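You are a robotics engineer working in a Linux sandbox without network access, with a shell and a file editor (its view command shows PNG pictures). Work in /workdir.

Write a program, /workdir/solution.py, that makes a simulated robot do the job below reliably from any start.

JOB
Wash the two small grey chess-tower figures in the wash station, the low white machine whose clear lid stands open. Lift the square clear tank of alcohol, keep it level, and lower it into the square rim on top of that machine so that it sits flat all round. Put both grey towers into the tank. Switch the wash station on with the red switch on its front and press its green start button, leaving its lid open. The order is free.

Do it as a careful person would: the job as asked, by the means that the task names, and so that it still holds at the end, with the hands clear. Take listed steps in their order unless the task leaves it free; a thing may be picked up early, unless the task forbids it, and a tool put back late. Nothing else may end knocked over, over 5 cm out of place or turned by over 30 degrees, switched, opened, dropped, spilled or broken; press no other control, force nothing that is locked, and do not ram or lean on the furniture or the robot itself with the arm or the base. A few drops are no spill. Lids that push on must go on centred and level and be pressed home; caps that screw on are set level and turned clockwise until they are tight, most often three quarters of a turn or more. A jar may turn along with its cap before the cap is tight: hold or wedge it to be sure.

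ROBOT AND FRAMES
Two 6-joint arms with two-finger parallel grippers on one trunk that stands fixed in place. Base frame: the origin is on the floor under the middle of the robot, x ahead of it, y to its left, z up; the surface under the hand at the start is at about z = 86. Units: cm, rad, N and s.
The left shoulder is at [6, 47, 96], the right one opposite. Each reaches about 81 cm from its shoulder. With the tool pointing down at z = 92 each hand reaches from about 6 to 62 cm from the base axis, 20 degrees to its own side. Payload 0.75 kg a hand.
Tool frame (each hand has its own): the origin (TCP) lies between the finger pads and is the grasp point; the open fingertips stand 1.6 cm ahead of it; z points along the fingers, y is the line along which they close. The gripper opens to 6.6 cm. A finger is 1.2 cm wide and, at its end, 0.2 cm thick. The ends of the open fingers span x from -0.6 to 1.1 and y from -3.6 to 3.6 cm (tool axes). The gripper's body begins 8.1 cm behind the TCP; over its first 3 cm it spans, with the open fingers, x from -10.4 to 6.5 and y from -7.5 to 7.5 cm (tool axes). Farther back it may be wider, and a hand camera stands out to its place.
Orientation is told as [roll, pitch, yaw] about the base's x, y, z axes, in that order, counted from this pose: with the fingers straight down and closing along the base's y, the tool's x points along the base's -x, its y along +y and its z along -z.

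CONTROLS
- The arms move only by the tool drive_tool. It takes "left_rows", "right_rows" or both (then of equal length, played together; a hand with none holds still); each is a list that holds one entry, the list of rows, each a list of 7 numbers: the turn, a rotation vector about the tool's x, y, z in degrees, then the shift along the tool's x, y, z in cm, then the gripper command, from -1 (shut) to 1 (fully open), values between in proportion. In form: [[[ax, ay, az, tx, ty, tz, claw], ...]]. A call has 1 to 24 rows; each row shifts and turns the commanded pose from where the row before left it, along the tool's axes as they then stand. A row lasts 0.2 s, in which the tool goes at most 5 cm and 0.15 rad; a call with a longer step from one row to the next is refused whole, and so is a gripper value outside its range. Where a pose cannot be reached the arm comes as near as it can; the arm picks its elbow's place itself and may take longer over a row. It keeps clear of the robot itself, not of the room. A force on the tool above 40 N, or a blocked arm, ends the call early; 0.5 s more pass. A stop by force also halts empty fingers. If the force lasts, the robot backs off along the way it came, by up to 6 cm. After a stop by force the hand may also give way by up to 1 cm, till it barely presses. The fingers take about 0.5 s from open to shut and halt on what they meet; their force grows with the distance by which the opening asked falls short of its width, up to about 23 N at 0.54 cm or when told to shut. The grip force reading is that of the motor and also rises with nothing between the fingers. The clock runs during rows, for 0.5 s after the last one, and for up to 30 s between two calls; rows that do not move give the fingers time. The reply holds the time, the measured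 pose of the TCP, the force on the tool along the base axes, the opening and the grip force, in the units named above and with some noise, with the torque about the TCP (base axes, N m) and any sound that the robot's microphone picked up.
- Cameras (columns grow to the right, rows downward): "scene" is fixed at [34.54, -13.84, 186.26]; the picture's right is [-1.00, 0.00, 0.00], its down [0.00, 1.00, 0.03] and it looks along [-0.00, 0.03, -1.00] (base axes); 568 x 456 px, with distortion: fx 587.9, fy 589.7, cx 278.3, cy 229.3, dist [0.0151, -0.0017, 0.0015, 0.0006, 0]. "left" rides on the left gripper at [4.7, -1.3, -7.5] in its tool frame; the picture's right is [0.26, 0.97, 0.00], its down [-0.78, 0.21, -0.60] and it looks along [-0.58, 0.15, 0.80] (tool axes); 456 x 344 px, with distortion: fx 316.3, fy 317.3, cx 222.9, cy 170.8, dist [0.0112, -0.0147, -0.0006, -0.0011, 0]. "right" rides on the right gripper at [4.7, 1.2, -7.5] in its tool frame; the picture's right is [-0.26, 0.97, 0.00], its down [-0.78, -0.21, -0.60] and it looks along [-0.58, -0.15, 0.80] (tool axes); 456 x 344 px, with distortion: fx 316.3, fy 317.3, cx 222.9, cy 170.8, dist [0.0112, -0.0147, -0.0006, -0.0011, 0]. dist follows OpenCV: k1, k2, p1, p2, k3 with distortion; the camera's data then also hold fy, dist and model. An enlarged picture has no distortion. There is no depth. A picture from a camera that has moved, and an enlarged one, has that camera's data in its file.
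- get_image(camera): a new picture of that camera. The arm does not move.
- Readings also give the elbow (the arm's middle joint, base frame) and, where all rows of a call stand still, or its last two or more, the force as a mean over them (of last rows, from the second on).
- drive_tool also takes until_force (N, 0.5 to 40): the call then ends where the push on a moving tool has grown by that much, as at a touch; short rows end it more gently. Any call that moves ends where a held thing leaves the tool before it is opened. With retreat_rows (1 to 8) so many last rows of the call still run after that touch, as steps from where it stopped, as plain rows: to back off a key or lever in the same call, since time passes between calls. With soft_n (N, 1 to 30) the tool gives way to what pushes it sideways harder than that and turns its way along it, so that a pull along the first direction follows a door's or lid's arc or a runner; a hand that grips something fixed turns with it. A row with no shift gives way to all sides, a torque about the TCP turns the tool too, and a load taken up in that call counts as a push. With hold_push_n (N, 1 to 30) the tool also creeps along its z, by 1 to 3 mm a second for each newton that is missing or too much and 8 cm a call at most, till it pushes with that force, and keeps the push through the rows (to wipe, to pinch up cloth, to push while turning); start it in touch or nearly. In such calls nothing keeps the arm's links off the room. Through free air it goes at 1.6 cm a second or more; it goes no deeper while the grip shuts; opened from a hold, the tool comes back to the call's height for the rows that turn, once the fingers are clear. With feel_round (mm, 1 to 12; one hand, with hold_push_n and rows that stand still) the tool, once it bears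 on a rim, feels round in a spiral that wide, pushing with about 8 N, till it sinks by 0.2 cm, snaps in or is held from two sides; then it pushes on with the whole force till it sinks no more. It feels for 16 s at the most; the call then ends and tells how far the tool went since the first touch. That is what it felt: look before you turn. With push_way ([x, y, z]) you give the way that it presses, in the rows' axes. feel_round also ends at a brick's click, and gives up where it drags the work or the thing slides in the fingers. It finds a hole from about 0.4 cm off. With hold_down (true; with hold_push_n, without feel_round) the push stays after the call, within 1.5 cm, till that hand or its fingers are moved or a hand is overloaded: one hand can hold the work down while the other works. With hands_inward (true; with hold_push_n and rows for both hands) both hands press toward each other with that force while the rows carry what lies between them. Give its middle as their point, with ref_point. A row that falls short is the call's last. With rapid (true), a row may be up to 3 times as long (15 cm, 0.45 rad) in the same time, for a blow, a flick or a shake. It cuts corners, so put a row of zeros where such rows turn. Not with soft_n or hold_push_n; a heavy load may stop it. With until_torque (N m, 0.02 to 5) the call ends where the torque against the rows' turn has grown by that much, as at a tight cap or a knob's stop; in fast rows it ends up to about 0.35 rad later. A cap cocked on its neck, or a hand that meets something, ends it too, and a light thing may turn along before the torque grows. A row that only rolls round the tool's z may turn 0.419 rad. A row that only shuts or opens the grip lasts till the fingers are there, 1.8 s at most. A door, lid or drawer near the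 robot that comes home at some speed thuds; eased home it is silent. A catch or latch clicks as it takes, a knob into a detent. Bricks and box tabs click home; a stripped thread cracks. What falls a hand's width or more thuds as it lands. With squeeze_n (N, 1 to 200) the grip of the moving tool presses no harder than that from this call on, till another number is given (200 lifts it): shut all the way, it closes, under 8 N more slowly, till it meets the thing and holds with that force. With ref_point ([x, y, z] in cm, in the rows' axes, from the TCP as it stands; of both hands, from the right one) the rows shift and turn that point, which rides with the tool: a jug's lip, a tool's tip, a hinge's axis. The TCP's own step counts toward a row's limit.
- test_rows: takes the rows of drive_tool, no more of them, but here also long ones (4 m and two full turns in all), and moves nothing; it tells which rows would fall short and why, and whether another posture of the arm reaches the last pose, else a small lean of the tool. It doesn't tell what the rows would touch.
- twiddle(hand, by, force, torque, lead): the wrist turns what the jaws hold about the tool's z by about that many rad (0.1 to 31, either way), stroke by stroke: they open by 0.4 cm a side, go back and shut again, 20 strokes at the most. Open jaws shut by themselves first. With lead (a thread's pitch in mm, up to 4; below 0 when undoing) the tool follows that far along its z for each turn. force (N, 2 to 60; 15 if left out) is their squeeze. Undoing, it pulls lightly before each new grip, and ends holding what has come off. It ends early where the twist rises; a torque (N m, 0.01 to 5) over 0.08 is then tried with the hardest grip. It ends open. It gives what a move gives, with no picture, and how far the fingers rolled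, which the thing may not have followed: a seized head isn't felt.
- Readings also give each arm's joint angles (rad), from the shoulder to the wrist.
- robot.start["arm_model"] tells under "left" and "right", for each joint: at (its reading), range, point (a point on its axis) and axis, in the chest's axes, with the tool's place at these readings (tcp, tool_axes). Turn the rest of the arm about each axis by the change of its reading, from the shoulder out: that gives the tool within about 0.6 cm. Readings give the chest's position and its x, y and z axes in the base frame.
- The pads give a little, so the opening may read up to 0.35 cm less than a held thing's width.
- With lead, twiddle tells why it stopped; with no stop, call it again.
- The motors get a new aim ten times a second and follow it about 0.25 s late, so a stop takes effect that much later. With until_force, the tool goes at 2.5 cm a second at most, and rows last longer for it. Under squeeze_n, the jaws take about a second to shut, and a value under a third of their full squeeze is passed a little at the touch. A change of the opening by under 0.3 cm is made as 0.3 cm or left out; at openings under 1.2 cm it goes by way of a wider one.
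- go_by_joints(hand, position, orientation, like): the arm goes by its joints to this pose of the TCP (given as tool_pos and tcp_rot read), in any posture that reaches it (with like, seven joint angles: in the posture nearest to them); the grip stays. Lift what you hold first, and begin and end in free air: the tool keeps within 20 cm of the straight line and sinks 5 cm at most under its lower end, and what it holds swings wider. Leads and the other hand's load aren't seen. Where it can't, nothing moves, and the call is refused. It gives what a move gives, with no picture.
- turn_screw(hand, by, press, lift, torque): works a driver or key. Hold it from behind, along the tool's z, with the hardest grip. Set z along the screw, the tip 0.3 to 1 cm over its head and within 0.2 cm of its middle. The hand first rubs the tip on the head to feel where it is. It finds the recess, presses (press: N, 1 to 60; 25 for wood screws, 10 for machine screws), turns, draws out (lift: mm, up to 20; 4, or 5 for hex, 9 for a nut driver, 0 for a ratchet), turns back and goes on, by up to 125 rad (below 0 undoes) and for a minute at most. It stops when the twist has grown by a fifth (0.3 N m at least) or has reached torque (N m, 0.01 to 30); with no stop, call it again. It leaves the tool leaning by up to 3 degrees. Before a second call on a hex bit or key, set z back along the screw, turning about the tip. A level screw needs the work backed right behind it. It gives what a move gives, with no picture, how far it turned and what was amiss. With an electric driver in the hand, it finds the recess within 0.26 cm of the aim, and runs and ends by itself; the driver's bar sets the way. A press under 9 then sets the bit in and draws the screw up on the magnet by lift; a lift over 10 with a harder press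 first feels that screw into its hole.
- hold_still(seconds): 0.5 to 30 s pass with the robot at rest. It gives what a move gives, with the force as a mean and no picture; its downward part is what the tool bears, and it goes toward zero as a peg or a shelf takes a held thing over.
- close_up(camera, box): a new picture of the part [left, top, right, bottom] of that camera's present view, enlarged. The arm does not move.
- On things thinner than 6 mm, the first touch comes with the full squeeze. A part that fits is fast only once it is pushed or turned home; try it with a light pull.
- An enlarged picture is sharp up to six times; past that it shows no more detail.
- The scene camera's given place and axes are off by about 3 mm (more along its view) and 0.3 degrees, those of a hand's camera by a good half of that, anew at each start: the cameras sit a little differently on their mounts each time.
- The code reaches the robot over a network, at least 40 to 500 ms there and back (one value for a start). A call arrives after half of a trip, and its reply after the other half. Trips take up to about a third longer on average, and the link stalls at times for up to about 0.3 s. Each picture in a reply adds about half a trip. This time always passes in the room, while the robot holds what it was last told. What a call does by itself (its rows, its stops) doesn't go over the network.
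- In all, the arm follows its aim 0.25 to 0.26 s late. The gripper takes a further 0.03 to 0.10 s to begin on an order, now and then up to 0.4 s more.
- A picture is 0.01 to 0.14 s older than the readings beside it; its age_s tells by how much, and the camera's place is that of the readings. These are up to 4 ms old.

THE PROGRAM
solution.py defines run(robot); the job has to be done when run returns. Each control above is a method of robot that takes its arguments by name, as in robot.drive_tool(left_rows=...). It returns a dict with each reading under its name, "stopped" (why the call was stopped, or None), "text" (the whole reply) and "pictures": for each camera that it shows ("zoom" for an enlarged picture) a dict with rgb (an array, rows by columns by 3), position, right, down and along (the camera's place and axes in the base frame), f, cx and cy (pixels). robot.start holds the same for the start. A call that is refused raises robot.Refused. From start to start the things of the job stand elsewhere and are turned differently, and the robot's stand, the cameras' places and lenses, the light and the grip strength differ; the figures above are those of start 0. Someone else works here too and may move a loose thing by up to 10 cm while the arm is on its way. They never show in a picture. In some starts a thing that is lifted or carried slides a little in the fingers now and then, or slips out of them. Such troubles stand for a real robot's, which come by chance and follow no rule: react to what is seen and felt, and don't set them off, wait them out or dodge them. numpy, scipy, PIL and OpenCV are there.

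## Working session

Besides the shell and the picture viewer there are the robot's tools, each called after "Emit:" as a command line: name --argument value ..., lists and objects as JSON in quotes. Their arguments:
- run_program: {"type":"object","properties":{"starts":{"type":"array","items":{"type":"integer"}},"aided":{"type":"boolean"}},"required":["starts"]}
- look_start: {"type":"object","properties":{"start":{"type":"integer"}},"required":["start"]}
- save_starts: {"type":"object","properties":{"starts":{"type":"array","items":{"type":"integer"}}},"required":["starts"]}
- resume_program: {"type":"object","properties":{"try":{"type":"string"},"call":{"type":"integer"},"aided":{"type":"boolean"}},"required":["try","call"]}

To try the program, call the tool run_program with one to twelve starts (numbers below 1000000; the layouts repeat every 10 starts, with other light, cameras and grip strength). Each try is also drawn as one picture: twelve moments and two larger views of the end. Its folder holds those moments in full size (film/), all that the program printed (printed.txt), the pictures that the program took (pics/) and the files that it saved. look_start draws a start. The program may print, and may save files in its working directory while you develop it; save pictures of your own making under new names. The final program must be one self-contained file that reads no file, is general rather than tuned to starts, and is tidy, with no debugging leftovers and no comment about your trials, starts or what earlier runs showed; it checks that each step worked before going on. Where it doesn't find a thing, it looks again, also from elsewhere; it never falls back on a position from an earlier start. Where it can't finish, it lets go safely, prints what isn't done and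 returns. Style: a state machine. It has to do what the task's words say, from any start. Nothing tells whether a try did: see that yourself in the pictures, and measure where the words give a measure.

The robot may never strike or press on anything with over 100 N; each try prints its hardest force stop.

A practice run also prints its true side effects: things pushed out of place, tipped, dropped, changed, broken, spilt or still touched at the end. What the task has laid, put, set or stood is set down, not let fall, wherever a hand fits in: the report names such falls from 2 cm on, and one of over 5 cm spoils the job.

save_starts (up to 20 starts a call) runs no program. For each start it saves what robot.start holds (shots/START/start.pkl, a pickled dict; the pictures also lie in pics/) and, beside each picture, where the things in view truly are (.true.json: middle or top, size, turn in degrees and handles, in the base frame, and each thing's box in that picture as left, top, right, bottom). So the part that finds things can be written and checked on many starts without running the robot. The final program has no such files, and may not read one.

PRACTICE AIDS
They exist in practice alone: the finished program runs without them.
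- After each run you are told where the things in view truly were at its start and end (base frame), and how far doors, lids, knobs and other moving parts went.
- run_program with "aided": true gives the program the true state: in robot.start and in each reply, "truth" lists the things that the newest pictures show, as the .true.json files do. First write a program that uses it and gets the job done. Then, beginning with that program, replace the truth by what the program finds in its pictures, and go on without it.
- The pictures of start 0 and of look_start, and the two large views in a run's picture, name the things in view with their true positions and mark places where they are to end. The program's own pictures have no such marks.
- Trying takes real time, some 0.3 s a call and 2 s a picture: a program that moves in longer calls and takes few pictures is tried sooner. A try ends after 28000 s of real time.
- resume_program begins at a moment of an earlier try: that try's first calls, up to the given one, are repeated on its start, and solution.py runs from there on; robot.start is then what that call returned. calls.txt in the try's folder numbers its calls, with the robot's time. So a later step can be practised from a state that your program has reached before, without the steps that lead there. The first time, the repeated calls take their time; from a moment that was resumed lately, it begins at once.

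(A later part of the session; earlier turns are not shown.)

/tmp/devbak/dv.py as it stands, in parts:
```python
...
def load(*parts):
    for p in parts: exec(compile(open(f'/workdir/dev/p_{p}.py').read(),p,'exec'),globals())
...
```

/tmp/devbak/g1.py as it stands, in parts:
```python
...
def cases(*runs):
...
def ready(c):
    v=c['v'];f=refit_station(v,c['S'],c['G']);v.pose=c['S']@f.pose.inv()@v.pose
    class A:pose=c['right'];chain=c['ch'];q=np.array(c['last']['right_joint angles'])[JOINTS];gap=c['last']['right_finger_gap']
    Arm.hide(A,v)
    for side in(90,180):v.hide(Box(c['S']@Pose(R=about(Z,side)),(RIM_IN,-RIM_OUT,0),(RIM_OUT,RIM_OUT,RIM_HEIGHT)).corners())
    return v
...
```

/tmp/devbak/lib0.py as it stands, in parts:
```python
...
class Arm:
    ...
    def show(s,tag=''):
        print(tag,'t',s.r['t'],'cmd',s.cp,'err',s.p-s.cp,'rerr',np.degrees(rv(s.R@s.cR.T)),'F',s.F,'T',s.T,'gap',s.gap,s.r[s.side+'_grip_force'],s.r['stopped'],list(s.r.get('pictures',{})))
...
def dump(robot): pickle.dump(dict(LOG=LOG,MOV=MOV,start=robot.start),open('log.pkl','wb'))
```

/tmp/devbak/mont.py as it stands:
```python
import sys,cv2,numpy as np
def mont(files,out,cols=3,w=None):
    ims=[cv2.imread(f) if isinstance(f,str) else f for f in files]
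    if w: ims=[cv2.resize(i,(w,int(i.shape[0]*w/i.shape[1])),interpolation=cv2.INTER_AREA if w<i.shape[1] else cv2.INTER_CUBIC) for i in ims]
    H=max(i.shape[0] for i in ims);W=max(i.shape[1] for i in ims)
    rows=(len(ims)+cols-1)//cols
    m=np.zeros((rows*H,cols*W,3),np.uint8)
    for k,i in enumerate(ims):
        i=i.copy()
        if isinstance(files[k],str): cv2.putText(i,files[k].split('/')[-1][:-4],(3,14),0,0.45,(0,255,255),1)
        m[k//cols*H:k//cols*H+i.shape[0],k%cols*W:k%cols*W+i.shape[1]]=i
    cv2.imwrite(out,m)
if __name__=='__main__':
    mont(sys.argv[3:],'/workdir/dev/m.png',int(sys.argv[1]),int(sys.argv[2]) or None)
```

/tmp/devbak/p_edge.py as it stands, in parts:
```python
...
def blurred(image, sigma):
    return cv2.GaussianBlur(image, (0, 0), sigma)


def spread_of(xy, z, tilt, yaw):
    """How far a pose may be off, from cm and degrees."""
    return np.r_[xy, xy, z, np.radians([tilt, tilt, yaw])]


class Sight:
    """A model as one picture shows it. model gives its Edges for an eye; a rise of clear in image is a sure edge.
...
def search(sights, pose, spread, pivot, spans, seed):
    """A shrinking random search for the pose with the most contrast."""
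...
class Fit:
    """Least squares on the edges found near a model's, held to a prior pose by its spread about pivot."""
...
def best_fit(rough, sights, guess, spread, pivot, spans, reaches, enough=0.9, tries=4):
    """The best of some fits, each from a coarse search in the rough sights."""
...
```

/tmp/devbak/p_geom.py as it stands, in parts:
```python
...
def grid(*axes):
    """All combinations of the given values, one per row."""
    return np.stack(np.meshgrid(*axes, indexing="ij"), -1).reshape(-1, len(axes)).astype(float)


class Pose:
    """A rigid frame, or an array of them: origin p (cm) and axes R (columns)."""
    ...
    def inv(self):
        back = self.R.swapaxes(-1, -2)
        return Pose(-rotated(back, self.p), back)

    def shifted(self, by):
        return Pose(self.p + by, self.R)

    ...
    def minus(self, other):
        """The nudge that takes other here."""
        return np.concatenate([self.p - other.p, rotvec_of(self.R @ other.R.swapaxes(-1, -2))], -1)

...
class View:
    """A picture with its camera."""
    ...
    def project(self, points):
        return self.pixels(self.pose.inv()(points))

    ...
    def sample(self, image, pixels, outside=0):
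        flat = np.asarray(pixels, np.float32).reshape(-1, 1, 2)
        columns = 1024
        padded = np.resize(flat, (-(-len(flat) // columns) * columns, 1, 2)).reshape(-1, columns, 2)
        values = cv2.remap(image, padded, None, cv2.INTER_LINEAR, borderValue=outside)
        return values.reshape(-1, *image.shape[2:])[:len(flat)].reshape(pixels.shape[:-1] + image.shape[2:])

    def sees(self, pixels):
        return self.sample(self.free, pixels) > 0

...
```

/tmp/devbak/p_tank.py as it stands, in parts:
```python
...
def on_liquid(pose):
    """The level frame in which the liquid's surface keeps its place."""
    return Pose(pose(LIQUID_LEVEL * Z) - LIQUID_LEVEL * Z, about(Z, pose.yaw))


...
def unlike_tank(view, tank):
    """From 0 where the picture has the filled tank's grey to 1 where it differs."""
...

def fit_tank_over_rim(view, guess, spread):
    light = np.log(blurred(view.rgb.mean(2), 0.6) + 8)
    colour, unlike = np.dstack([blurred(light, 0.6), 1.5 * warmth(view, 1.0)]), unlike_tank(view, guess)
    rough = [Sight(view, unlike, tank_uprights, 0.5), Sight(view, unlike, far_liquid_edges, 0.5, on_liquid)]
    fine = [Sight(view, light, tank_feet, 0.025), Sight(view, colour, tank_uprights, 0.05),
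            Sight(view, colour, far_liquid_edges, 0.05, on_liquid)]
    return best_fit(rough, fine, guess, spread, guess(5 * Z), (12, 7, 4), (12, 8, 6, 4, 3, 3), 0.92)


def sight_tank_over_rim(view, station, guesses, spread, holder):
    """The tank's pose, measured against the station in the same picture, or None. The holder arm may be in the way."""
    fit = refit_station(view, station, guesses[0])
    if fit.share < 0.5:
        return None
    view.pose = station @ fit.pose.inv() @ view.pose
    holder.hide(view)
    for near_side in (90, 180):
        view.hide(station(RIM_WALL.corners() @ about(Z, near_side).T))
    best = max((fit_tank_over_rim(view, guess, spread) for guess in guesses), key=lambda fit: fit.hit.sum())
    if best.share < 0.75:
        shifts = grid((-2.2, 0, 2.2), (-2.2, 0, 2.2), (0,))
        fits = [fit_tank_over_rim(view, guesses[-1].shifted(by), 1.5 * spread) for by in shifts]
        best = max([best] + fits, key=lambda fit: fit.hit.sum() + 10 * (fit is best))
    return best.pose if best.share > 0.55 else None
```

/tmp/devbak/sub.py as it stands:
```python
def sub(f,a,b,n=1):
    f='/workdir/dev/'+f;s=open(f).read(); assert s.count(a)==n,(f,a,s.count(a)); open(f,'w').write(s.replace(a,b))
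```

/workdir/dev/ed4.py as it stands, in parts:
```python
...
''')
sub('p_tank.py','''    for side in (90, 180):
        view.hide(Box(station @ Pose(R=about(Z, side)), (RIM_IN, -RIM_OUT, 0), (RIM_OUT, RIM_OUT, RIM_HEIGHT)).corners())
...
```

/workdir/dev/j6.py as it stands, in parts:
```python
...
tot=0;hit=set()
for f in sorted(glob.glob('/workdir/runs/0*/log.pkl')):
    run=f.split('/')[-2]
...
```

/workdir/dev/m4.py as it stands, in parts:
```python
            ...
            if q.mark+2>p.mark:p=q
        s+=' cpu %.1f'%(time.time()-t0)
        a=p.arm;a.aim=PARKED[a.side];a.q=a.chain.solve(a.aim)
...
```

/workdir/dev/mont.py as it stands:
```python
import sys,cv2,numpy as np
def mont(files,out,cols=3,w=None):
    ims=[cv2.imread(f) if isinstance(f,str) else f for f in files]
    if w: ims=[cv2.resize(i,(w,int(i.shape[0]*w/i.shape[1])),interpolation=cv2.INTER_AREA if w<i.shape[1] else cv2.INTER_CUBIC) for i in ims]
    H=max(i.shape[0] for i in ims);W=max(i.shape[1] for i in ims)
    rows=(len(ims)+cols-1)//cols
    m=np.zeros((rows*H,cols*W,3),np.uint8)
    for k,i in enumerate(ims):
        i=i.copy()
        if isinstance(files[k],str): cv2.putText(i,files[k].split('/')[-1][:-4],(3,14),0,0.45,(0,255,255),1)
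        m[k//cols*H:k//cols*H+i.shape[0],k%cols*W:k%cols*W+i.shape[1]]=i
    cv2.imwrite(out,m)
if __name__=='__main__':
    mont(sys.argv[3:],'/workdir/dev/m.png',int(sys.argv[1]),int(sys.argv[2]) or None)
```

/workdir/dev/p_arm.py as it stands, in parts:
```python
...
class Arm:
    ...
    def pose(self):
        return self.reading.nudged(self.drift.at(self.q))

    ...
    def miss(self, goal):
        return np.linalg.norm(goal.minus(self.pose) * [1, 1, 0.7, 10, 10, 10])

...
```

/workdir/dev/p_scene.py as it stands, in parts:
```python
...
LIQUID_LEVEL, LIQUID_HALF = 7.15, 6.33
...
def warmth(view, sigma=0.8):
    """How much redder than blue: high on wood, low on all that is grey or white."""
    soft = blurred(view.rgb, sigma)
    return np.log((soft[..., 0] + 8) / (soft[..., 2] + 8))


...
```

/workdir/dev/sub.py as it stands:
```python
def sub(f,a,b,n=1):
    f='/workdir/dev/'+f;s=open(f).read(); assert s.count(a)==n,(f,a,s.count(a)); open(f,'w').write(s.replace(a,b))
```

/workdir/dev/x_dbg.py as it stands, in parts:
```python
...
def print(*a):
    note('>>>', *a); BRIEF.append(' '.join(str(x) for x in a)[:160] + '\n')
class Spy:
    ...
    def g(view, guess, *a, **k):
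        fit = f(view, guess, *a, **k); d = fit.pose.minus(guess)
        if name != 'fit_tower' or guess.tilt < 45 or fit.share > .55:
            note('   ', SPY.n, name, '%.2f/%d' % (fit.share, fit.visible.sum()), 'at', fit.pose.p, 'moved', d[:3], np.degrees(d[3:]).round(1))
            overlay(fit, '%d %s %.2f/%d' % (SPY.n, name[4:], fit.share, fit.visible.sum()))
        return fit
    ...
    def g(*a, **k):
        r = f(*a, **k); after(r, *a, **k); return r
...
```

View /workdir/dev/m.png

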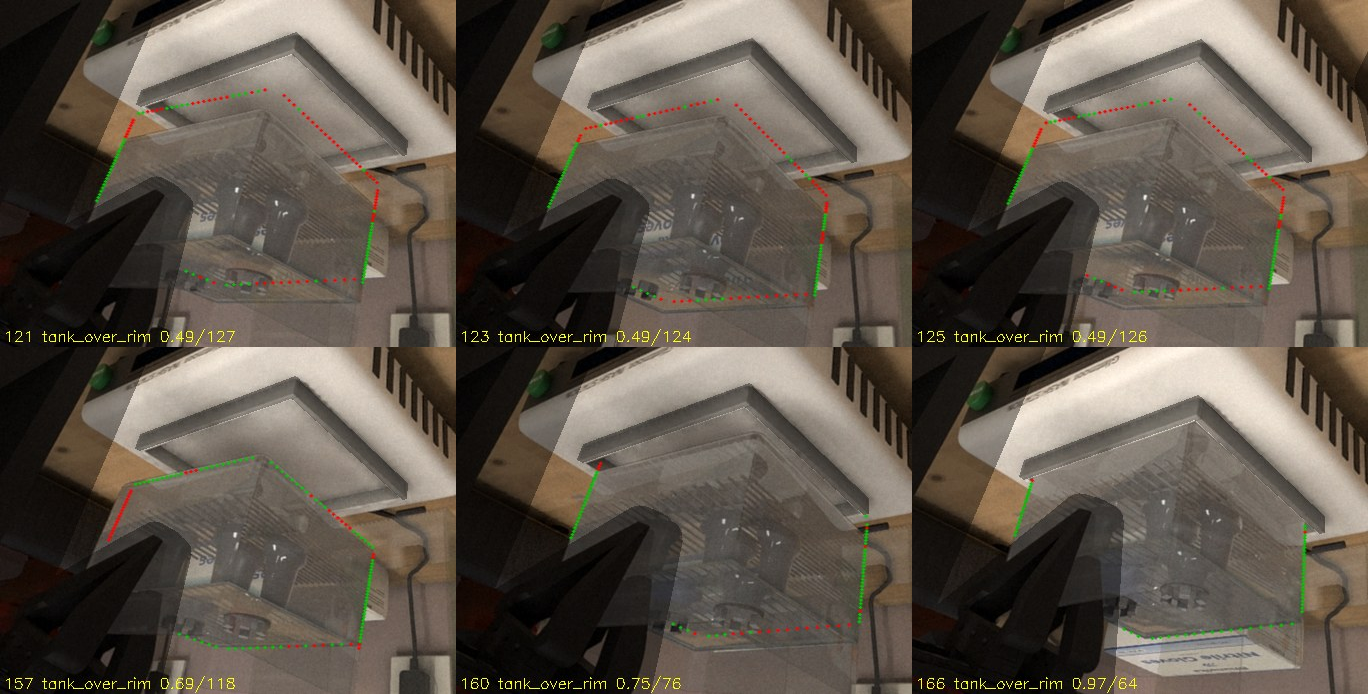

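```bash
cd /workdir/dev; cat g1.py; echo ----; cat i5.py; echo ---; cat i6.py
```

```text
from dv import *
import dv
def cases(*runs):
    for run in runs:
      for f in sorted(glob.glob(f'/workdir/runs/{run}*/log.pkl')):
        D=pickle.load(open(f,'rb'));L=D['LOG'];T={};ch=Chain(D['start'],'right')
        for i,l in enumerate(L):
            T.update({t['name']:t for t in l['r'].get('truth',[])})
            if 'left_rows' in l['kw']:lr=tool_of(l['r'],'left')
            if 'meta' not in l:continue
            m=l['meta'];P=lambda k:Pose(*m[k]);v=view_of(l);lp=P('left');v.pose=lp@lr.inv()@v.pose;hide_fingers(v,lp,6.6)
            S=P('station');t=T['wash tank'];st=T['wash station'];S1=Pose([*st['centre'][:2],92],about(Z,st['yaw']+90))
            mid=S(S1.inv()(np.array(t['centre'])))
            yield dict(name=f.split('/')[-2][:3]+'_'+f.split('/')[-2][9:]+':%d'%l['n'],v=v,top=view_of(L[i+1]),S=S,G=P('guess'),spread=m['spread'],seat=P('seat'),mid=mid,tilt=t['tilt'],yaw=t['yaw']+S.yaw-S1.yaw,t=t,right=P('right'),last=l['last'],ch=ch)
def ready(c):
    v=c['v'];f=refit_station(v,c['S'],c['G']);v.pose=c['S']@f.pose.inv()@v.pose
    class A:pose=c['right'];chain=c['ch'];q=np.array(c['last']['right_joint angles'])[JOINTS];gap=c['last']['right_finger_gap']
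    Arm.hide(A,v)
    for side in(90,180):v.hide(Box(c['S']@Pose(R=about(Z,side)),(RIM_IN,-RIM_OUT,0),(RIM_OUT,RIM_OUT,RIM_HEIGHT)).corners())
    return v
RT=about(Z,45)  # columns: radial, tangential
def err(c,K):
    lean=np.degrees(K.R[:2,2]@RT[:2,:2])
    return '%s lean %s %.1f yaw %4.1f'%(np.array2string((K(5*Z)-c['mid'])@RT,precision=2,floatmode='fixed',sign=' '),np.array2string(lean,precision=1,floatmode='fixed',sign=' '),K.tilt,wrapped(K.yaw-c['yaw'],90))
if __name__=='__main__':
  ims=[]
  for k,c in enumerate(cases(*sys.argv[1:])):
    v=ready(c);f=fit_tank_over_rim(v,c['G'],c['spread'])
    if k==0:print(c['t']);B=block_diag(RT,RT);print(np.sqrt(np.diag(B.T@f.doubt@B))*[1,1,1,57,57,57])
    print(c['name'],'z%.1f'%(c['mid'][2]-97),'T',c['tilt'],*(['| prior',err(c,c['G'])] if 0 else []),'| fit %.2f'%f.share,err(c,f.pose))
----
from g1 import *
from multiprocessing import Pool
def one(run):
  out=[]
  for k,c in enumerate(cases(run)):
    if k>1:break
    v=ready(c);sp=spread_of(.5,1,2,2);row=[]
    for up in (0,2.6)[:k+1][-1:]:
        G=c['G'].shifted(up*Z)
        for dz in(0,-2.5):
            f=fit_tank_over_rim(v,G.shifted(dz*Z),sp);e=f.pose(5*Z)-c['mid']
            row.append('%.2f/%3d dz%4.1f d%.1f'%(f.share,f.hit.sum(),e[2],np.linalg.norm(e[:2])))
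    out.append('%-11s h%.1f prior%4.1f  '%(c['name'],c['mid'][2]-97,(G(5*Z)-c['mid'])[2])+' | '.join(row))
  return out
runs=[d.split('/')[-1] for p in sys.argv[1:] for d in sorted(glob.glob(f'/workdir/runs/{p}*'))]
with Pool(2) as P:R=P.map(one,runs)
for k in(0,1):
  for r in R:print(r[k])
  print()
---
from g1 import *
from multiprocessing import Pool
def one(run):
  out=[]
  for k,c in enumerate(cases(run)):
    if np.linalg.norm(c['G'].p-c['seat'].p)>.01:continue
    v=ready(c);sp=spread_of(.5,.6,2.5,2);best=fit_tank_over_rim(v,c['G'],sp);s='%.2f/%d'%(best.share,best.hit.sum())
    if best.share<.75:
        fits=[fit_tank_over_rim(v,c['G'].shifted(by),1.5*sp) for by in grid((-2.2,0,2.2),(-2.2,0,2.2),(0,))]
        best=max([best]+fits,key=lambda f:f.hit.sum()+10*(f is best));s+=' wide %.2f/%d'%(best.share,best.hit.sum())
    off=c['seat'].inv()@best.pose
    out.append('%s %s err %.1f xy %.2f top %.2f true z %.1f'%(c['name'],s,np.linalg.norm(best.pose(5*Z)-c['mid']),np.abs(off.p[:2]).max(),off(square(TANK_HALF,0,1))[:,2].max(),c['mid'][2]-97))
  return out
runs=[d.split('/')[-1] for p in sys.argv[1:] for d in sorted(glob.glob(f'/workdir/runs/{p}*'))]
with Pool(2) as P:R=sum(P.map(one,runs),[])
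good=[r for r in R if r.endswith((' 0.0','-0.0',' 0.1'))]
import re
print(len(good),'seated: max xy',max(float(re.search('xy (\S+)',r)[1]) for r in good),'top',sorted(float(re.search('top (\S+)',r)[1]) for r in good)[-6:],'wide',sum('wide' in r for r in good))
print('\n'.join(r for r in R if r not in good))
```

```bash
cd /workdir/dev; cat > n1.py <<'EOF'
"""caches the tank-over-rim test set"""
from g1 import *
from multiprocessing import Pool
def one(run):
    out=[]
    try:
      for c in cases(run):
        v=ready(c);out.append(dict(name=c['name'],v=v.__dict__|dict(rgb=np.uint8(v.rgb),pose=(v.pose.p,v.pose.R)),G=(c['G'].p,c['G'].R),seat=(c['seat'].p,c['seat'].R),S=(c['S'].p,c['S'].R),spread=c['spread'],mid=c['mid'],tilt=c['tilt'],yaw=c['yaw']))
    except Exception as e: print(run,repr(e))
    return out
runs=[d.split('/')[-1] for d in sorted(glob.glob('/workdir/runs/0*')) if d.split('/')[-1][:3]>='018' and os.path.exists(d+'/log.pkl') and d.split('/')[-1][:3] not in('029','030')]
with Pool(2) as P:R=sum(P.map(one,runs),[])
pickle.dump(R,open('/tmp/rimset.pkl','wb'));print(len(R))
EOF
time python n1.py
cat > n2.py <<'EOF'
"""variants of the tank-over-rim fit on the cached set"""
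from dv import *
from multiprocessing import Pool
cv2.setNumThreads(1)
SET=pickle.load(open('/tmp/rimset.pkl','rb'))
def view(c,bad=0):
    v=View.__new__(View);v.__dict__.update(c['v']);v.pose=Pose(*v.pose);v.rgb=np.float32(v.rgb)
    if bad: v.rgb=np.clip(v.rgb*.7+np.random.default_rng(0).normal(0,3,v.rgb.shape),0,255).astype(np.float32)
    return v
def kind(c): return 'loose' if np.linalg.norm(c['G'][0]-c['seat'][0])<.01 else 'first' if c['spread'][0]>.4 else 'second'
def guesses(c):
    G=Pose(*c['G']);return [G,G.shifted(-2.5*Z)] if kind(c)=='first' else [G]
def current(v,gs,spread):
    best = max((fit_tank_over_rim(v, guess, spread) for guess in gs), key=lambda fit: fit.hit.sum())
    if best.share < 0.75:
        shifts = grid((-2.2, 0, 2.2), (-2.2, 0, 2.2), (0,))
        fits = [fit_tank_over_rim(v, gs[-1].shifted(by), 1.5 * spread) for by in shifts]
        best = max([best] + fits, key=lambda fit: fit.hit.sum() + 10 * (fit is best))
    return best
def job(a):
    f,k,bad=a;c=SET[k];t=time.process_time();b=f(view(c,bad),guesses(c),c['spread']);e=b.pose(5*Z)-c['mid']
    return k,b.share,np.linalg.norm(e[:2]),e[2],b.pose.tilt-c['tilt'],time.process_time()-t
def report(f,bad=0,ks=None,lim=.5):
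    with Pool(2) as P:R=np.array(P.map(job,[(f,k,bad) for k in ks or range(len(SET))]))
    for kd in('first','second','loose'):
        r=R[[kind(SET[int(k)])==kd for k in R[:,0]]]
        if not len(r):continue
        print(f.__name__,bad,kd,len(r),'share',np.percentile(r[:,1],(0,5,50)),'xy',np.percentile(r[:,2],(50,95,100)),'|z|',np.percentile(np.abs(r[:,3]),(50,95,100)),'cpu %.1f'%r[:,5].mean())
        print('      ',*['%s %.2f xy%.1f z%.1f;'%(SET[int(x[0])]['name'],*x[1:4]) for x in r if x[1]<.6 or max(x[2],abs(x[3]))>lim][:10])
if __name__=='__main__': report(current);report(current,1)
EOF
time python n2.py
```

```text
208
current 0 first 51 share [0.66 0.67 0.75] xy [0.12 0.56 1.17] |z| [0.09 0.38 0.6 ] cpu 9.1
       020_27:121 0.69 xy0.2 z0.6; 022_18:144 0.67 xy0.8 z-0.2; 022_25:138 0.78 xy0.6 z-0.1; 022_9:119 0.77 xy0.5 z0.1; 025_38:101 0.72 xy0.1 z0.5; 031_38:157 0.69 xy1.2 z-0.3;
current 0 second 51 share [0.59 0.65 0.83] xy [0.15 0.37 1.32] |z| [0.1  0.61 3.46] cpu 5.6
       022_18:132 0.63 xy0.3 z3.4; 022_25:143 0.59 xy1.3 z3.5; 031_38:160 0.75 xy0.0 z-0.9;
current 0 loose 106 share [0.59 0.89 0.97] xy [0.09 0.24 0.6 ] |z| [0.05 0.15 0.17] cpu 0.8
       022_18:139 0.59 xy0.6 z-0.1;
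Still running in the background as job /tmp/bash_jobs.1000/e6fac2b9ce94 (pid 10942).
real	0m12.525s
user	0m17.326s
sys	0m3.247s
```

```bash
cd /workdir/dev; cat > n3.py <<'EOF'
from n2 import *
def sights(view,guess):
    light = np.log(blurred(view.rgb.mean(2), 0.6) + 8)
    colour, unlike = np.dstack([blurred(light, 0.6), 1.5 * warmth(view, 1.0)]), unlike_tank(view, guess)
    rough = [Sight(view, unlike, tank_uprights, 0.5), Sight(view, unlike, far_liquid_edges, 0.5, on_liquid)]
    fine = [Sight(view, light, tank_feet, 0.025), Sight(view, colour, tank_uprights, 0.05),
            Sight(view, colour, far_liquid_edges, 0.05, on_liquid)]
    return rough,fine,light
def wide(one,gs,spread):
    best = max((one(guess, spread) for guess in gs), key=lambda fit: fit.hit.sum())
    return best
RE=(12, 8, 6, 4, 3, 3)
def narrow(v,gs,spread):
    return wide(lambda g,s:fit_tank_over_rim(v,g,s),gs,spread)
def direct(v,gs,spread):
    def one(g,s):
        rough,fine,light=sights(v,g)
        return max([best_fit(rough,fine,g,s,g(5*Z),(12,7,4),RE,.92,2),Fit(fine,g,g,2*s,g(5*Z),RE)],key=lambda f:f.hit.sum())
    return wide(one,gs,spread)
def feet(v,gs,spread):
    def one(g,s):
        rough,fine,light=sights(v,g)
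        return best_fit(rough+[Sight(v,light,tank_feet,.2)],fine,g,s,g(5*Z),(12,7,4),RE,.92,2)
    return wide(one,gs,spread)
def both(v,gs,spread):
    def one(g,s):
        rough,fine,light=sights(v,g)
        return max([best_fit(rough+[Sight(v,light,tank_feet,.2)],fine,g,s,g(5*Z),(12,7,4),RE,.92,2),Fit(fine,g,g,2*s,g(5*Z),RE)],key=lambda f:f.hit.sum())
    return wide(one,gs,spread)
KS=[k for k,c in enumerate(SET) if kind(c)!='loose' and c['name'][:3]!='022']
if __name__=='__main__':
  for n in sys.argv[1:]:
    for bad in(0,1): report(globals()[n],bad,KS)
EOF
sleep 200; cat /tmp/bash_jobs.1000/e6fac2b9ce94/stdout | tail -8
```

```text
208
current 0 first 51 share [0.66 0.67 0.75] xy [0.12 0.56 1.17] |z| [0.09 0.38 0.6 ] cpu 9.1
       020_27:121 0.69 xy0.2 z0.6; 022_18:144 0.67 xy0.8 z-0.2; 022_25:138 0.78 xy0.6 z-0.1; 022_9:119 0.77 xy0.5 z0.1; 025_38:101 0.72 xy0.1 z0.5; 031_38:157 0.69 xy1.2 z-0.3;
current 0 second 51 share [0.59 0.65 0.83] xy [0.15 0.37 1.32] |z| [0.1  0.61 3.46] cpu 5.6
       022_18:132 0.63 xy0.3 z3.4; 022_25:143 0.59 xy1.3 z3.5; 031_38:160 0.75 xy0.0 z-0.9;
current 0 loose 106 share [0.59 0.89 0.97] xy [0.09 0.24 0.6 ] |z| [0.05 0.15 0.17] cpu 0.8
       022_18:139 0.59 xy0.6 z-0.1;
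```

```bash
kill -- -$(cat /tmp/bash_jobs.1000/e6fac2b9ce94/pid); cd /workdir/dev; export OMP_NUM_THREADS=1 OPENBLAS_NUM_THREADS=1; time timeout 560 python n3.py direct feet
```

```text
direct 0 first 45 share [0.61 0.66 0.74] xy [0.12 0.35 0.42] |z| [0.09 0.48 3.2 ] cpu 1.5
       020_14:142 0.66 xy0.2 z3.2; 020_27:121 0.68 xy0.2 z0.6; 025_38:101 0.72 xy0.1 z0.5;
direct 0 second 45 share [0.63 0.68 0.83] xy [0.12 0.37 0.83] |z| [0.09 0.39 0.64] cpu 0.7
       020_27:124 0.82 xy0.1 z0.6; 025_38:104 0.80 xy0.2 z0.6; 031_38:160 0.68 xy0.8 z-0.1;
direct 1 first 45 share [0.63 0.67 0.75] xy [0.11 0.32 0.44] |z| [0.1  0.58 3.18] cpu 1.6
       020_14:113 0.74 xy0.2 z0.7; 020_14:142 0.71 xy0.2 z3.2; 020_27:121 0.68 xy0.2 z0.6;
direct 1 second 45 share [0.65 0.68 0.82] xy [0.13 0.36 0.83] |z| [0.1  0.36 0.66] cpu 0.8
       020_27:124 0.82 xy0.1 z0.6; 025_38:104 0.81 xy0.2 z0.7; 031_38:160 0.68 xy0.8 z-0.1;
feet 0 first 45 share [0.5  0.67 0.74] xy [0.11 0.3  0.43] |z| [0.09 0.49 1.45] cpu 1.5
       020_27:121 0.69 xy0.2 z0.6; 025_38:101 0.72 xy0.1 z0.5; 031_38:157 0.50 xy0.2 z-1.5;
feet 0 second 45 share [0.59 0.65 0.84] xy [0.12 0.3  0.4 ] |z| [0.08 0.23 0.28] cpu 0.8
       019_21:101 0.59 xy0.3 z-0.0;
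feet 1 first 45 share [0.52 0.67 0.75] xy [0.11 0.32 0.35] |z| [0.1  0.56 1.07] cpu 1.7
       020_27:121 0.69 xy0.2 z0.6; 024_21:166 0.72 xy0.2 z0.6; 031_38:157 0.52 xy0.2 z-1.1;
feet 1 second 45 share [0.61 0.68 0.82] xy [0.12 0.32 0.37] |z| [0.1  0.22 0.26] cpu 0.9
      
real	4m12.684s
user	7m4.911s
sys	0m6.392s
```

```bash
cd /workdir/dev; cat > n4.py <<'EOF'
from n3 import *
ims=[]
for nm in sys.argv[1:]:
    c=[c for c in SET if c['name']==nm][0];v=view(c);G=Pose(*c['G']);T=G.shifted(c['mid']-G(5*Z))
    rough,fine,light=sights(v,G);f=Fit(fine,T,T,spread_of(.1,.1,1,1),T(5*Z),(4,3,3))
    v.rgb=np.clip(v.rgb*1.7,0,255);ims.append(show(v,[f],1.5,'%s %.2f'%(nm,f.share)))
    ims.append(cv2.resize(cv2.cvtColor(np.uint8(rough[0].image*255),cv2.COLOR_GRAY2BGR),None,fx=1.5,fy=1.5))
mont(ims,'m.png',2,684)
EOF
python n4.py 031_38:157 025_38:101
```

```text
(no output)
```

View /workdir/dev/m.png

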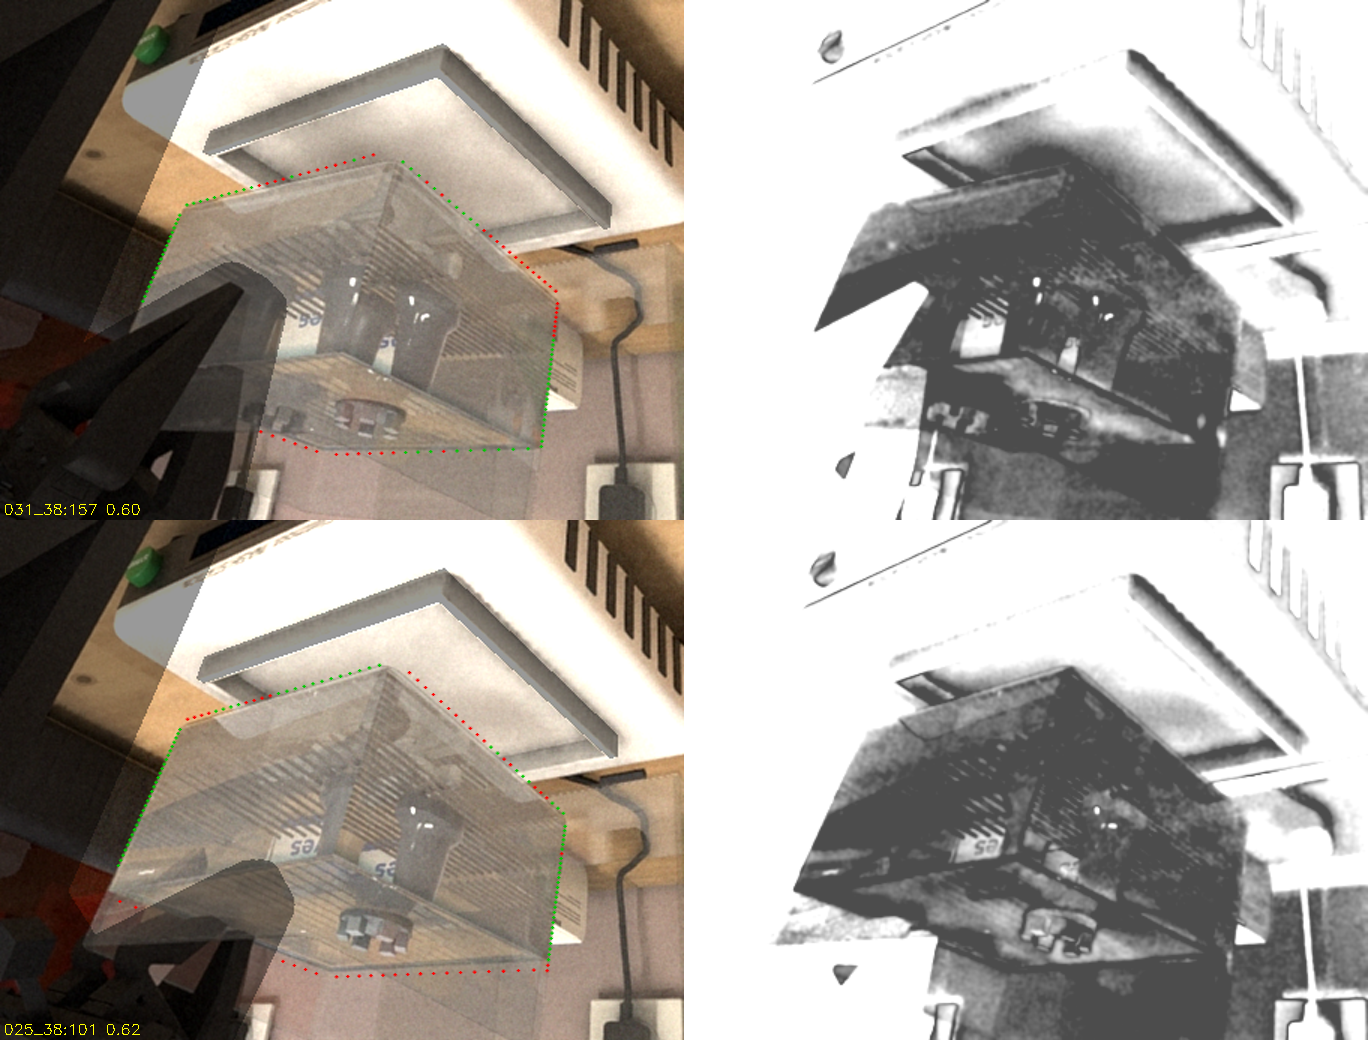

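```bash
cd /workdir/dev; python - <<'EOF'
s=open('n3.py').read()
s=s.replace("KS=[","""def each(v,gs,spread):
    def one(g,s):
        rough,fine,light=sights(v,g)
        return max([best_fit([rough[0],cue],fine,g,s,g(5*Z),(12,7,4),RE,.92,2) for cue in (rough[1],Sight(v,light,tank_feet,.2))],key=lambda f:f.hit.sum())
    return wide(one,gs,spread)
def each2(v,gs,spread):
    def one(g,s):
        rough,fine,light=sights(v,g);ft=Sight(v,light,tank_feet,.2)
        return max([best_fit([rough[0],*cue],fine,g,s,g(5*Z),(12,7,4),RE,.92,2) for cue in ([rough[1],ft],[ft])],key=lambda f:f.hit.sum())
    return wide(one,gs,spread)
KS=[""")
s=s.replace("for bad in(0,1): report(globals()[n],bad,KS)","for bad in(1,): report(globals()[n],bad,KS)\n    report(globals()[n],0,[k for k in range(len(SET)) if k not in KS or SET[k]['name'][:3]=='031'])")
open('n3.py','w').write(s)
EOF
export OMP_NUM_THREADS=1 OPENBLAS_NUM_THREADS=1; time timeout 570 python n3.py each each2
```

```text
each 1 first 45 share [0.64 0.67 0.75] xy [0.11 0.35 0.44] |z| [0.1  0.67 3.  ] cpu 2.7
       019_21:112 0.80 xy0.3 z3.0; 020_14:113 0.74 xy0.2 z0.7; 020_14:142 0.85 xy0.1 z0.7; 020_27:121 0.69 xy0.2 z0.6; 021_14:136 0.67 xy0.2 z1.9;
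each 1 second 45 share [0.65 0.69 0.83] xy [0.12 0.29 0.38] |z| [0.09 0.22 0.25] cpu 1.4
      
each 0 first 10 share [0.56 0.6  0.75] xy [0.27 0.71 0.85] |z| [0.08 0.23 0.31] cpu 2.3
       022_18:144 0.56 xy0.9 z-0.1; 022_9:119 0.77 xy0.5 z0.1;
each 0 second 10 share [0.49 0.54 0.77] xy [0.26 0.97 1.32] |z| [0.06 3.35 3.46] cpu 1.1
       022_18:132 0.49 xy0.6 z3.2; 022_18:149 0.60 xy0.3 z0.0; 022_25:143 0.59 xy1.3 z3.5;
each 0 loose 106 share [0.48 0.66 0.97] xy [0.08 0.27 4.64] |z| [0.07 1.47 1.92] cpu 0.8
       018_5:120 0.83 xy0.1 z1.2; 019_14:106 0.63 xy0.1 z1.6; 019_18:126 0.60 xy0.1 z1.7; 020_13:147 0.48 xy2.3 z-1.9; 020_13:162 0.59 xy4.6 z-1.0; 020_13:184 0.67 xy2.4 z-0.7; 020_14:121 0.92 xy0.1 z0.8; 022_18:139 0.59 xy0.6 z-0.1; 022_25:172 0.65 xy0.3 z1.9; 022_9:159 0.70 xy0.0 z1.6;
each2 1 first 45 share [0.64 0.67 0.75] xy [0.13 0.32 0.44] |z| [0.1  0.67 3.  ] cpu 2.1
       019_21:112 0.80 xy0.3 z3.0; 020_14:113 0.74 xy0.2 z0.7; 020_14:142 0.85 xy0.1 z0.7; 020_27:121 0.69 xy0.2 z0.6; 021_14:136 0.67 xy0.2 z1.9; 024_21:166 0.72 xy0.2 z0.6;
each2 1 second 45 share [0.61 0.7  0.83] xy [0.12 0.32 0.37] |z| [0.09 0.22 0.26] cpu 1.1
      
each2 0 first 10 share [0.54 0.59 0.75] xy [0.22 1.03 1.19] |z| [0.06 0.14 0.18] cpu 2.1
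       022_18:127 0.69 xy0.8 z0.1; 022_18:144 0.54 xy1.2 z-0.2; 022_9:119 0.77 xy0.5 z0.1;
each2 0 second 10 share [0.49 0.54 0.76] xy [0.26 0.92 1.22] |z| [0.06 3.33 3.43] cpu 1.1
       022_18:132 0.49 xy0.6 z3.2; 022_18:149 0.60 xy0.3 z0.0; 022_25:143 0.60 xy1.2 z3.4;
each2 0 loose 106 share [0.48 0.64 0.97] xy [0.08 0.27 4.64] |z| [0.07 1.48 1.92] cpu 0.8
       018_5:120 0.83 xy0.1 z1.2; 019_14:106 0.63 xy0.1 z1.6; 019_18:126 0.60 xy0.1 z1.7; 020_13:147 0.48 xy2.3 z-1.9; 020_13:162 0.59 xy4.6 z-1.0; 020_13:184 0.48 xy1.8 z-1.5; 020_14:121 0.92 xy0.1 z0.8; 022_18:139 0.59 xy0.8 z-0.1; 022_25:172 0.65 xy0.3 z1.9; 022_9:159 0.70 xy0.0 z1.6;
real	5m29.506s
user	9m21.993s
sys	0m5.264s
```

```bash
cd /workdir/dev; cat > n5.py <<'EOF'
from n3 import *
def full(v,gs,spread):
    rough,fine,light=sights(v,gs[0]);rough.append(Sight(v,light,tank_feet,.2))
    one=lambda g,s:best_fit(rough,fine,g,s,g(5*Z),(12,7,4),RE,.92,2)
    best=max((one(g,spread) for g in gs),key=lambda f:f.hit.sum())
    if best.share<.68:
        fits=[one(gs[-1].shifted(by),1.5*spread) for by in grid((-2.2,0,2.2),(-2.2,0,2.2),(0,))]+[Fit(fine,gs[0],gs[0],2*spread,gs[0](5*Z),RE)]
        best=max([best]+fits,key=lambda f:f.hit.sum()+10*(f is best))
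    return best
if __name__=='__main__':
    report(full,0);report(full,1,[k for k,c in enumerate(SET) if c['name'][:3] in('020','021','031')])
EOF
export OMP_NUM_THREADS=1 OPENBLAS_NUM_THREADS=1; time timeout 570 python n5.py
```

```text
full 0 first 51 share [0.5  0.67 0.74] xy [0.13 0.63 1.19] |z| [0.09 0.56 2.92] cpu 1.6
       020_27:121 0.69 xy0.2 z0.6; 022_16:117 0.70 xy0.6 z-0.1; 022_18:127 0.69 xy0.8 z0.1; 022_18:144 0.54 xy1.2 z-0.2; 022_25:138 0.82 xy0.7 z2.9; 025_38:101 0.72 xy0.1 z0.5; 031_38:157 0.50 xy0.2 z-1.4;
full 0 second 51 share [0.6  0.66 0.83] xy [0.13 0.45 1.22] |z| [0.09 0.31 3.43] cpu 1.4
       022_18:132 0.60 xy0.5 z3.3; 022_25:143 0.60 xy1.2 z3.4;
full 0 loose 106 share [0.59 0.86 0.97] xy [0.08 0.24 0.81] |z| [0.06 0.16 0.18] cpu 0.7
       020_13:184 0.77 xy0.7 z-0.2; 022_18:139 0.59 xy0.8 z-0.1;
full 1 first 15 share [0.52 0.62 0.8 ] xy [0.15 0.25 0.34] |z| [0.08 0.75 1.07] cpu 2.0
       020_27:121 0.69 xy0.2 z0.6; 031_38:157 0.52 xy0.2 z-1.1;
full 1 second 15 share [0.68 0.71 0.82] xy [0.12 0.3  0.32] |z| [0.11 0.24 0.26] cpu 0.6
      
full 1 loose 35 share [0.73 0.8  0.97] xy [0.13 0.31 0.66] |z| [0.06 0.15 0.16] cpu 1.1
       020_13:184 0.77 xy0.7 z-0.1;
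real	3m6.514s
user	5m2.403s
sys	0m2.401s
```

```bash
cd /workdir/dev; cat > n6.py <<'EOF'
from n3 import *
ims=[]
for nm in sys.argv[1:]:
    c=[c for c in SET if c['name']==nm][0];v=view(c);G=Pose(*c['G']);T=G.shifted(c['mid']-G(5*Z))
    rough,fine,light=sights(v,G);f=Fit(fine,T,T,spread_of(.2,.2,2,2),T(5*Z),(8,6,4,3,3))
    print(nm,f.share,[('%d/%d'%((h&s.visible).sum(),s.visible.sum())) for s,h in zip(fine,np.split(f.hit,np.cumsum([len(s.visible) for s in fine])[:-1]))],f.pose.minus(T)*[1,1,1,57,57,57])
    s=fine[0];print('  w',s.weight.round(1)[::2]);print('  miss',f.miss[:len(s.weight)].round(0)[::2])
    v.rgb=np.clip(v.rgb*1.6,0,255);im=show(v,[f],3.3,nm);ims.append(im[260:720,330:1330])
mont(ims,'m.png',1,1000)
EOF
python n6.py 031_38:157 025_38:101
```

```text
031_38:157 0.6218487394957983 ['28/48', '41/49', '5/22'] [-0.08  0.07  0.09  1.26  0.82  0.8 ]
  w [0.  0.  0.  0.  1.  0.1 1.  0.5 1.  1.  1.  1.  0.4 0.4 0.6 0.9 1.  0.  0.  1.  1.  1.  1.  1. ]
  miss [-2.  0.  3.  1.  1.  0. -2. -1.  2.  1.  1.  0.  1.  2.  1.  1.  0.  4.  4.  0.  0. -0.  0.  0.]
025_38:101 0.6744186046511628 ['31/48', '56/60', '0/21'] [-0.05  0.12  0.18  1.1   0.87  0.03]
  w [1.  1.  1.  0.  1.  1.  1.  1.  1.  1.  1.  1.  1.  1.  1.  1.  1.  1.  0.4 0.  1.  1.  1.  1. ]
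  miss [-0. -0.  3.  3. -0.  3. -0. -0.  0. -0.  0.  0. -0.  0.  1.  1.  2. -2. -2.  4.  0.  0.  1.  2.]
```

View /workdir/dev/m.png

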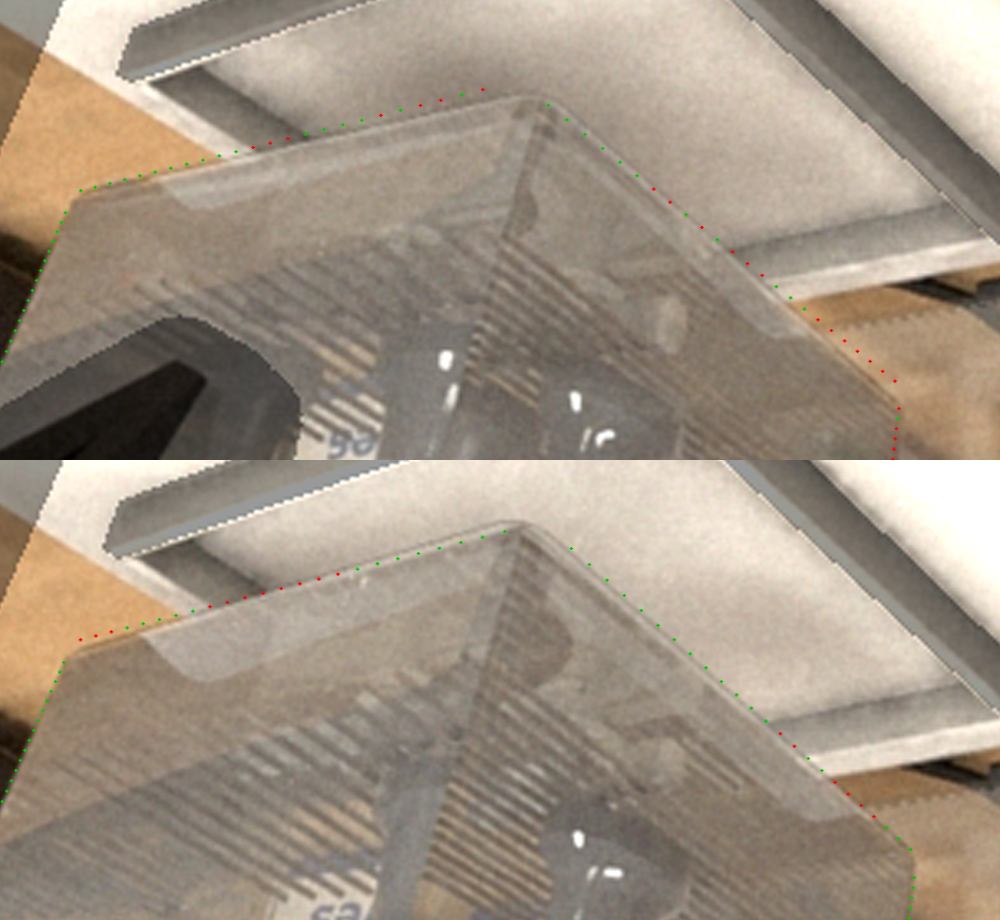

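```bash
cd /workdir/dev; cat > n7.py <<'EOF'
from n3 import *
import dv
def job(k):
    c=SET[k];v=view(c);G=Pose(*c['G']);T=G.shifted(c['mid']-G(5*Z))
    rough,fine,light=sights(v,G);f=Fit(fine[:2],T,T,spread_of(.1,.05,2,2),T(5*Z),(8,6,4,3,3))
    out=[]
    for side in (X,Y,-X,-Y):
        eye=on_liquid(f.pose).inv()(v.pose.p)
        if eye@side>=0: continue
        ls=np.arange(6.2,8.3,.05);pts=on_liquid(f.pose)(side*LIQUID_HALF+np.linspace(-1,1,30)[:,None]*np.cross(Z,side)*5.6)
        px=v.project(pts[None]+ls[:,None,None]*Z);ok=v.sees(px).all(0)
        if ok.sum()<4: continue
        col=v.sample(fine[2].image,px[:,ok]);d=np.linalg.norm(col[2:]-col[:-2],axis=-1).mean(1)
        out.append(((on_liquid(f.pose).R@side)[:2].round(),ok.sum(),ls[1:-1][d.argmax()].round(2),d.max().round(3)))
    return c['name'],kind(c),c['tilt'],round(f.pose.tilt,1),out
with Pool(2) as P:R=P.map(job,range(0,len(SET)))
for kd in('first','second','loose'):
    for s in((1,0),(0,-1)):
        l=[o[2] for r in R if r[1]==kd for o in r[4] if (o[0]==s).all()];d=[o[3] for r in R if r[1]==kd for o in r[4] if (o[0]==s).all()]
        print(kd,s,len(l),np.percentile(l,(5,25,50,75,95)),np.percentile(d,(5,50,95)))
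for r in R:
    if r[0][:6] in('031_38','025_38'):print(r)
EOF
python n7.py
```

```text
first (1, 0) 51 [7.15 7.25 7.3  7.35 7.4 ] [0.06 0.09 0.23]
first (0, -1) 50 [7.07 7.25 7.35 7.44 7.55] [0.09 0.11 0.29]
second (1, 0) 51 [7.18 7.25 7.3  7.35 7.6 ] [0.09 0.21 0.29]
second (0, -1) 51 [6.3  6.62 7.3  7.38 7.67] [0.09 0.13 0.33]
loose (1, 0) 106 [7.25 7.35 7.4  7.45 8.05] [0.16 0.24 0.3 ]
loose (0, -1) 105 [7.26 7.35 7.4  7.45 7.54] [0.18 0.23 0.39]
('025_38:101', 'first', 5, np.float64(4.8), [(array([ 0., -1.]), np.int64(8), np.float64(7.1), np.float32(0.122)), (array([1., 0.]), np.int64(30), np.float64(6.85), np.float32(0.106))])
('025_38:104', 'second', 4, np.float64(4.0), [(array([ 0., -1.]), np.int64(7), np.float64(7.1), np.float32(0.306)), (array([1., 0.]), np.int64(30), np.float64(7.15), np.float32(0.247))])
('025_38:110', 'loose', 0, np.float64(0.5), [(array([ 0., -1.]), np.int64(8), np.float64(7.25), np.float32(0.263)), (array([1., 0.]), np.int64(30), np.float64(7.25), np.float32(0.231))])
('025_38:115', 'loose', 0, np.float64(0.4), [(array([ 0., -1.]), np.int64(30), np.float64(7.2), np.float32(0.206)), (array([1., 0.]), np.int64(30), np.float64(7.2), np.float32(0.227))])
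('031_38:157', 'first', 4, np.float64(3.4), [(array([ 0., -1.]), np.int64(11), np.float64(7.2), np.float32(0.116)), (array([1., 0.]), np.int64(30), np.float64(7.15), np.float32(0.076))])
('031_38:160', 'second', 3, np.float64(3.4), [(array([ 0., -1.]), np.int64(8), np.float64(6.75), np.float32(0.13)), (array([1., 0.]), np.int64(30), np.float64(7.35), np.float32(0.13))])
('031_38:166', 'loose', 0, np.float64(0.3), [(array([ 0., -1.]), np.int64(6), np.float64(7.35), np.float32(0.308)), (array([1., 0.]), np.int64(30), np.float64(7.35), np.float32(0.237))])
('031_38:171', 'loose', 0, np.float64(0.4), [(array([ 0., -1.]), np.int64(30), np.float64(7.35), np.float32(0.207)), (array([1., 0.]), np.int64(30), np.float64(7.35), np.float32(0.241))])
```

```bash
cd /workdir/dev; python - <<'EOF'
from sub import sub
sub('p_tank.py','''def fit_tank_over_rim(view, guess, spread):
''','''def fit_tank_over_rim(view, guess, spread, spans=(12, 7, 4)):
    """Without spans there is no coarse search."""
''')
sub('p_tank.py','''    rough = [Sight(view, unlike, tank_uprights, 0.5), Sight(view, unlike, far_liquid_edges, 0.5, on_liquid)]
''','''    rough = [Sight(view, light, tank_feet, 0.2), Sight(view, unlike, tank_uprights, 0.5),
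             Sight(view, unlike, far_liquid_edges, 0.5, on_liquid)]
''')
sub('p_tank.py','''guess(5 * Z), (12, 7, 4), (12, 8, 6, 4, 3, 3), 0.92)''','''guess(5 * Z), spans, (12, 8, 6, 4, 3, 3), 0.92, 3)''')
sub('p_tank.py','''    best = max((fit_tank_over_rim(view, guess, spread) for guess in guesses), key=lambda fit: fit.hit.sum())
    if best.share < 0.75:
''','''    best = max((fit_tank_over_rim(view, guess, spread) for guess in guesses), key=lambda fit: fit.hit.sum())
    if best.share < 0.68:
        best = max(best, fit_tank_over_rim(view, guesses[0], spread, ()), key=lambda fit: fit.hit.sum())
    if best.share < 0.68:
''')
EOF
cat > n5.py <<'EOF'
from n3 import *
def full(v,gs,spread):
    best=max((fit_tank_over_rim(v,g,spread) for g in gs),key=lambda f:f.hit.sum())
    if best.share<.68: best=max(best,fit_tank_over_rim(v,gs[0],spread,()),key=lambda f:f.hit.sum())
    if best.share<.68:
        fits=[fit_tank_over_rim(v,gs[-1].shifted(by),1.5*spread) for by in grid((-2.2,0,2.2),(-2.2,0,2.2),(0,))]
        best=max([best]+fits,key=lambda f:f.hit.sum()+10*(f is best))
    return best
if __name__=='__main__':
    report(full,0);report(full,1,[k for k,c in enumerate(SET) if c['name'][:3] in('019','020','021','031')])
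EOF
export OMP_NUM_THREADS=1 OPENBLAS_NUM_THREADS=1; time timeout 570 python n5.py
```

```text
full 0 first 51 share [0.54 0.67 0.74] xy [0.12 0.55 1.19] |z| [0.09 0.46 0.6 ] cpu 2.7
       020_27:121 0.69 xy0.2 z0.6; 022_16:117 0.70 xy0.6 z-0.1; 022_18:127 0.69 xy0.8 z0.1; 022_18:144 0.54 xy1.2 z-0.2; 022_9:119 0.77 xy0.5 z0.1; 024_21:166 0.74 xy0.2 z0.6; 025_38:101 0.72 xy0.1 z0.5;
full 0 second 51 share [0.55 0.64 0.83] xy [0.13 0.41 1.22] |z| [0.09 0.77 3.43] cpu 2.4
       022_18:132 0.63 xy0.3 z3.4; 022_18:149 0.55 xy0.7 z1.2; 022_25:143 0.60 xy1.2 z3.4;
full 0 loose 106 share [0.59 0.88 0.97] xy [0.09 0.25 2.29] |z| [0.06 0.16 0.7 ] cpu 0.8
       020_13:147 0.70 xy2.3 z-0.7; 020_13:184 0.77 xy0.7 z-0.2; 022_18:139 0.59 xy0.8 z-0.1;
full 1 first 24 share [0.63 0.67 0.75] xy [0.13 0.32 0.39] |z| [0.09 0.26 0.61] cpu 2.5
       020_27:121 0.69 xy0.2 z0.6;
full 1 second 24 share [0.68 0.72 0.84] xy [0.14 0.29 0.32] |z| [0.09 0.23 0.26] cpu 1.6
      
full 1 loose 52 share [0.71 0.83 0.97] xy [0.09 0.2  0.66] |z| [0.07 0.15 0.16] cpu 1.3
       020_13:184 0.77 xy0.7 z-0.1;
real	4m55.949s
user	8m21.853s
sys	0m3.795s
```

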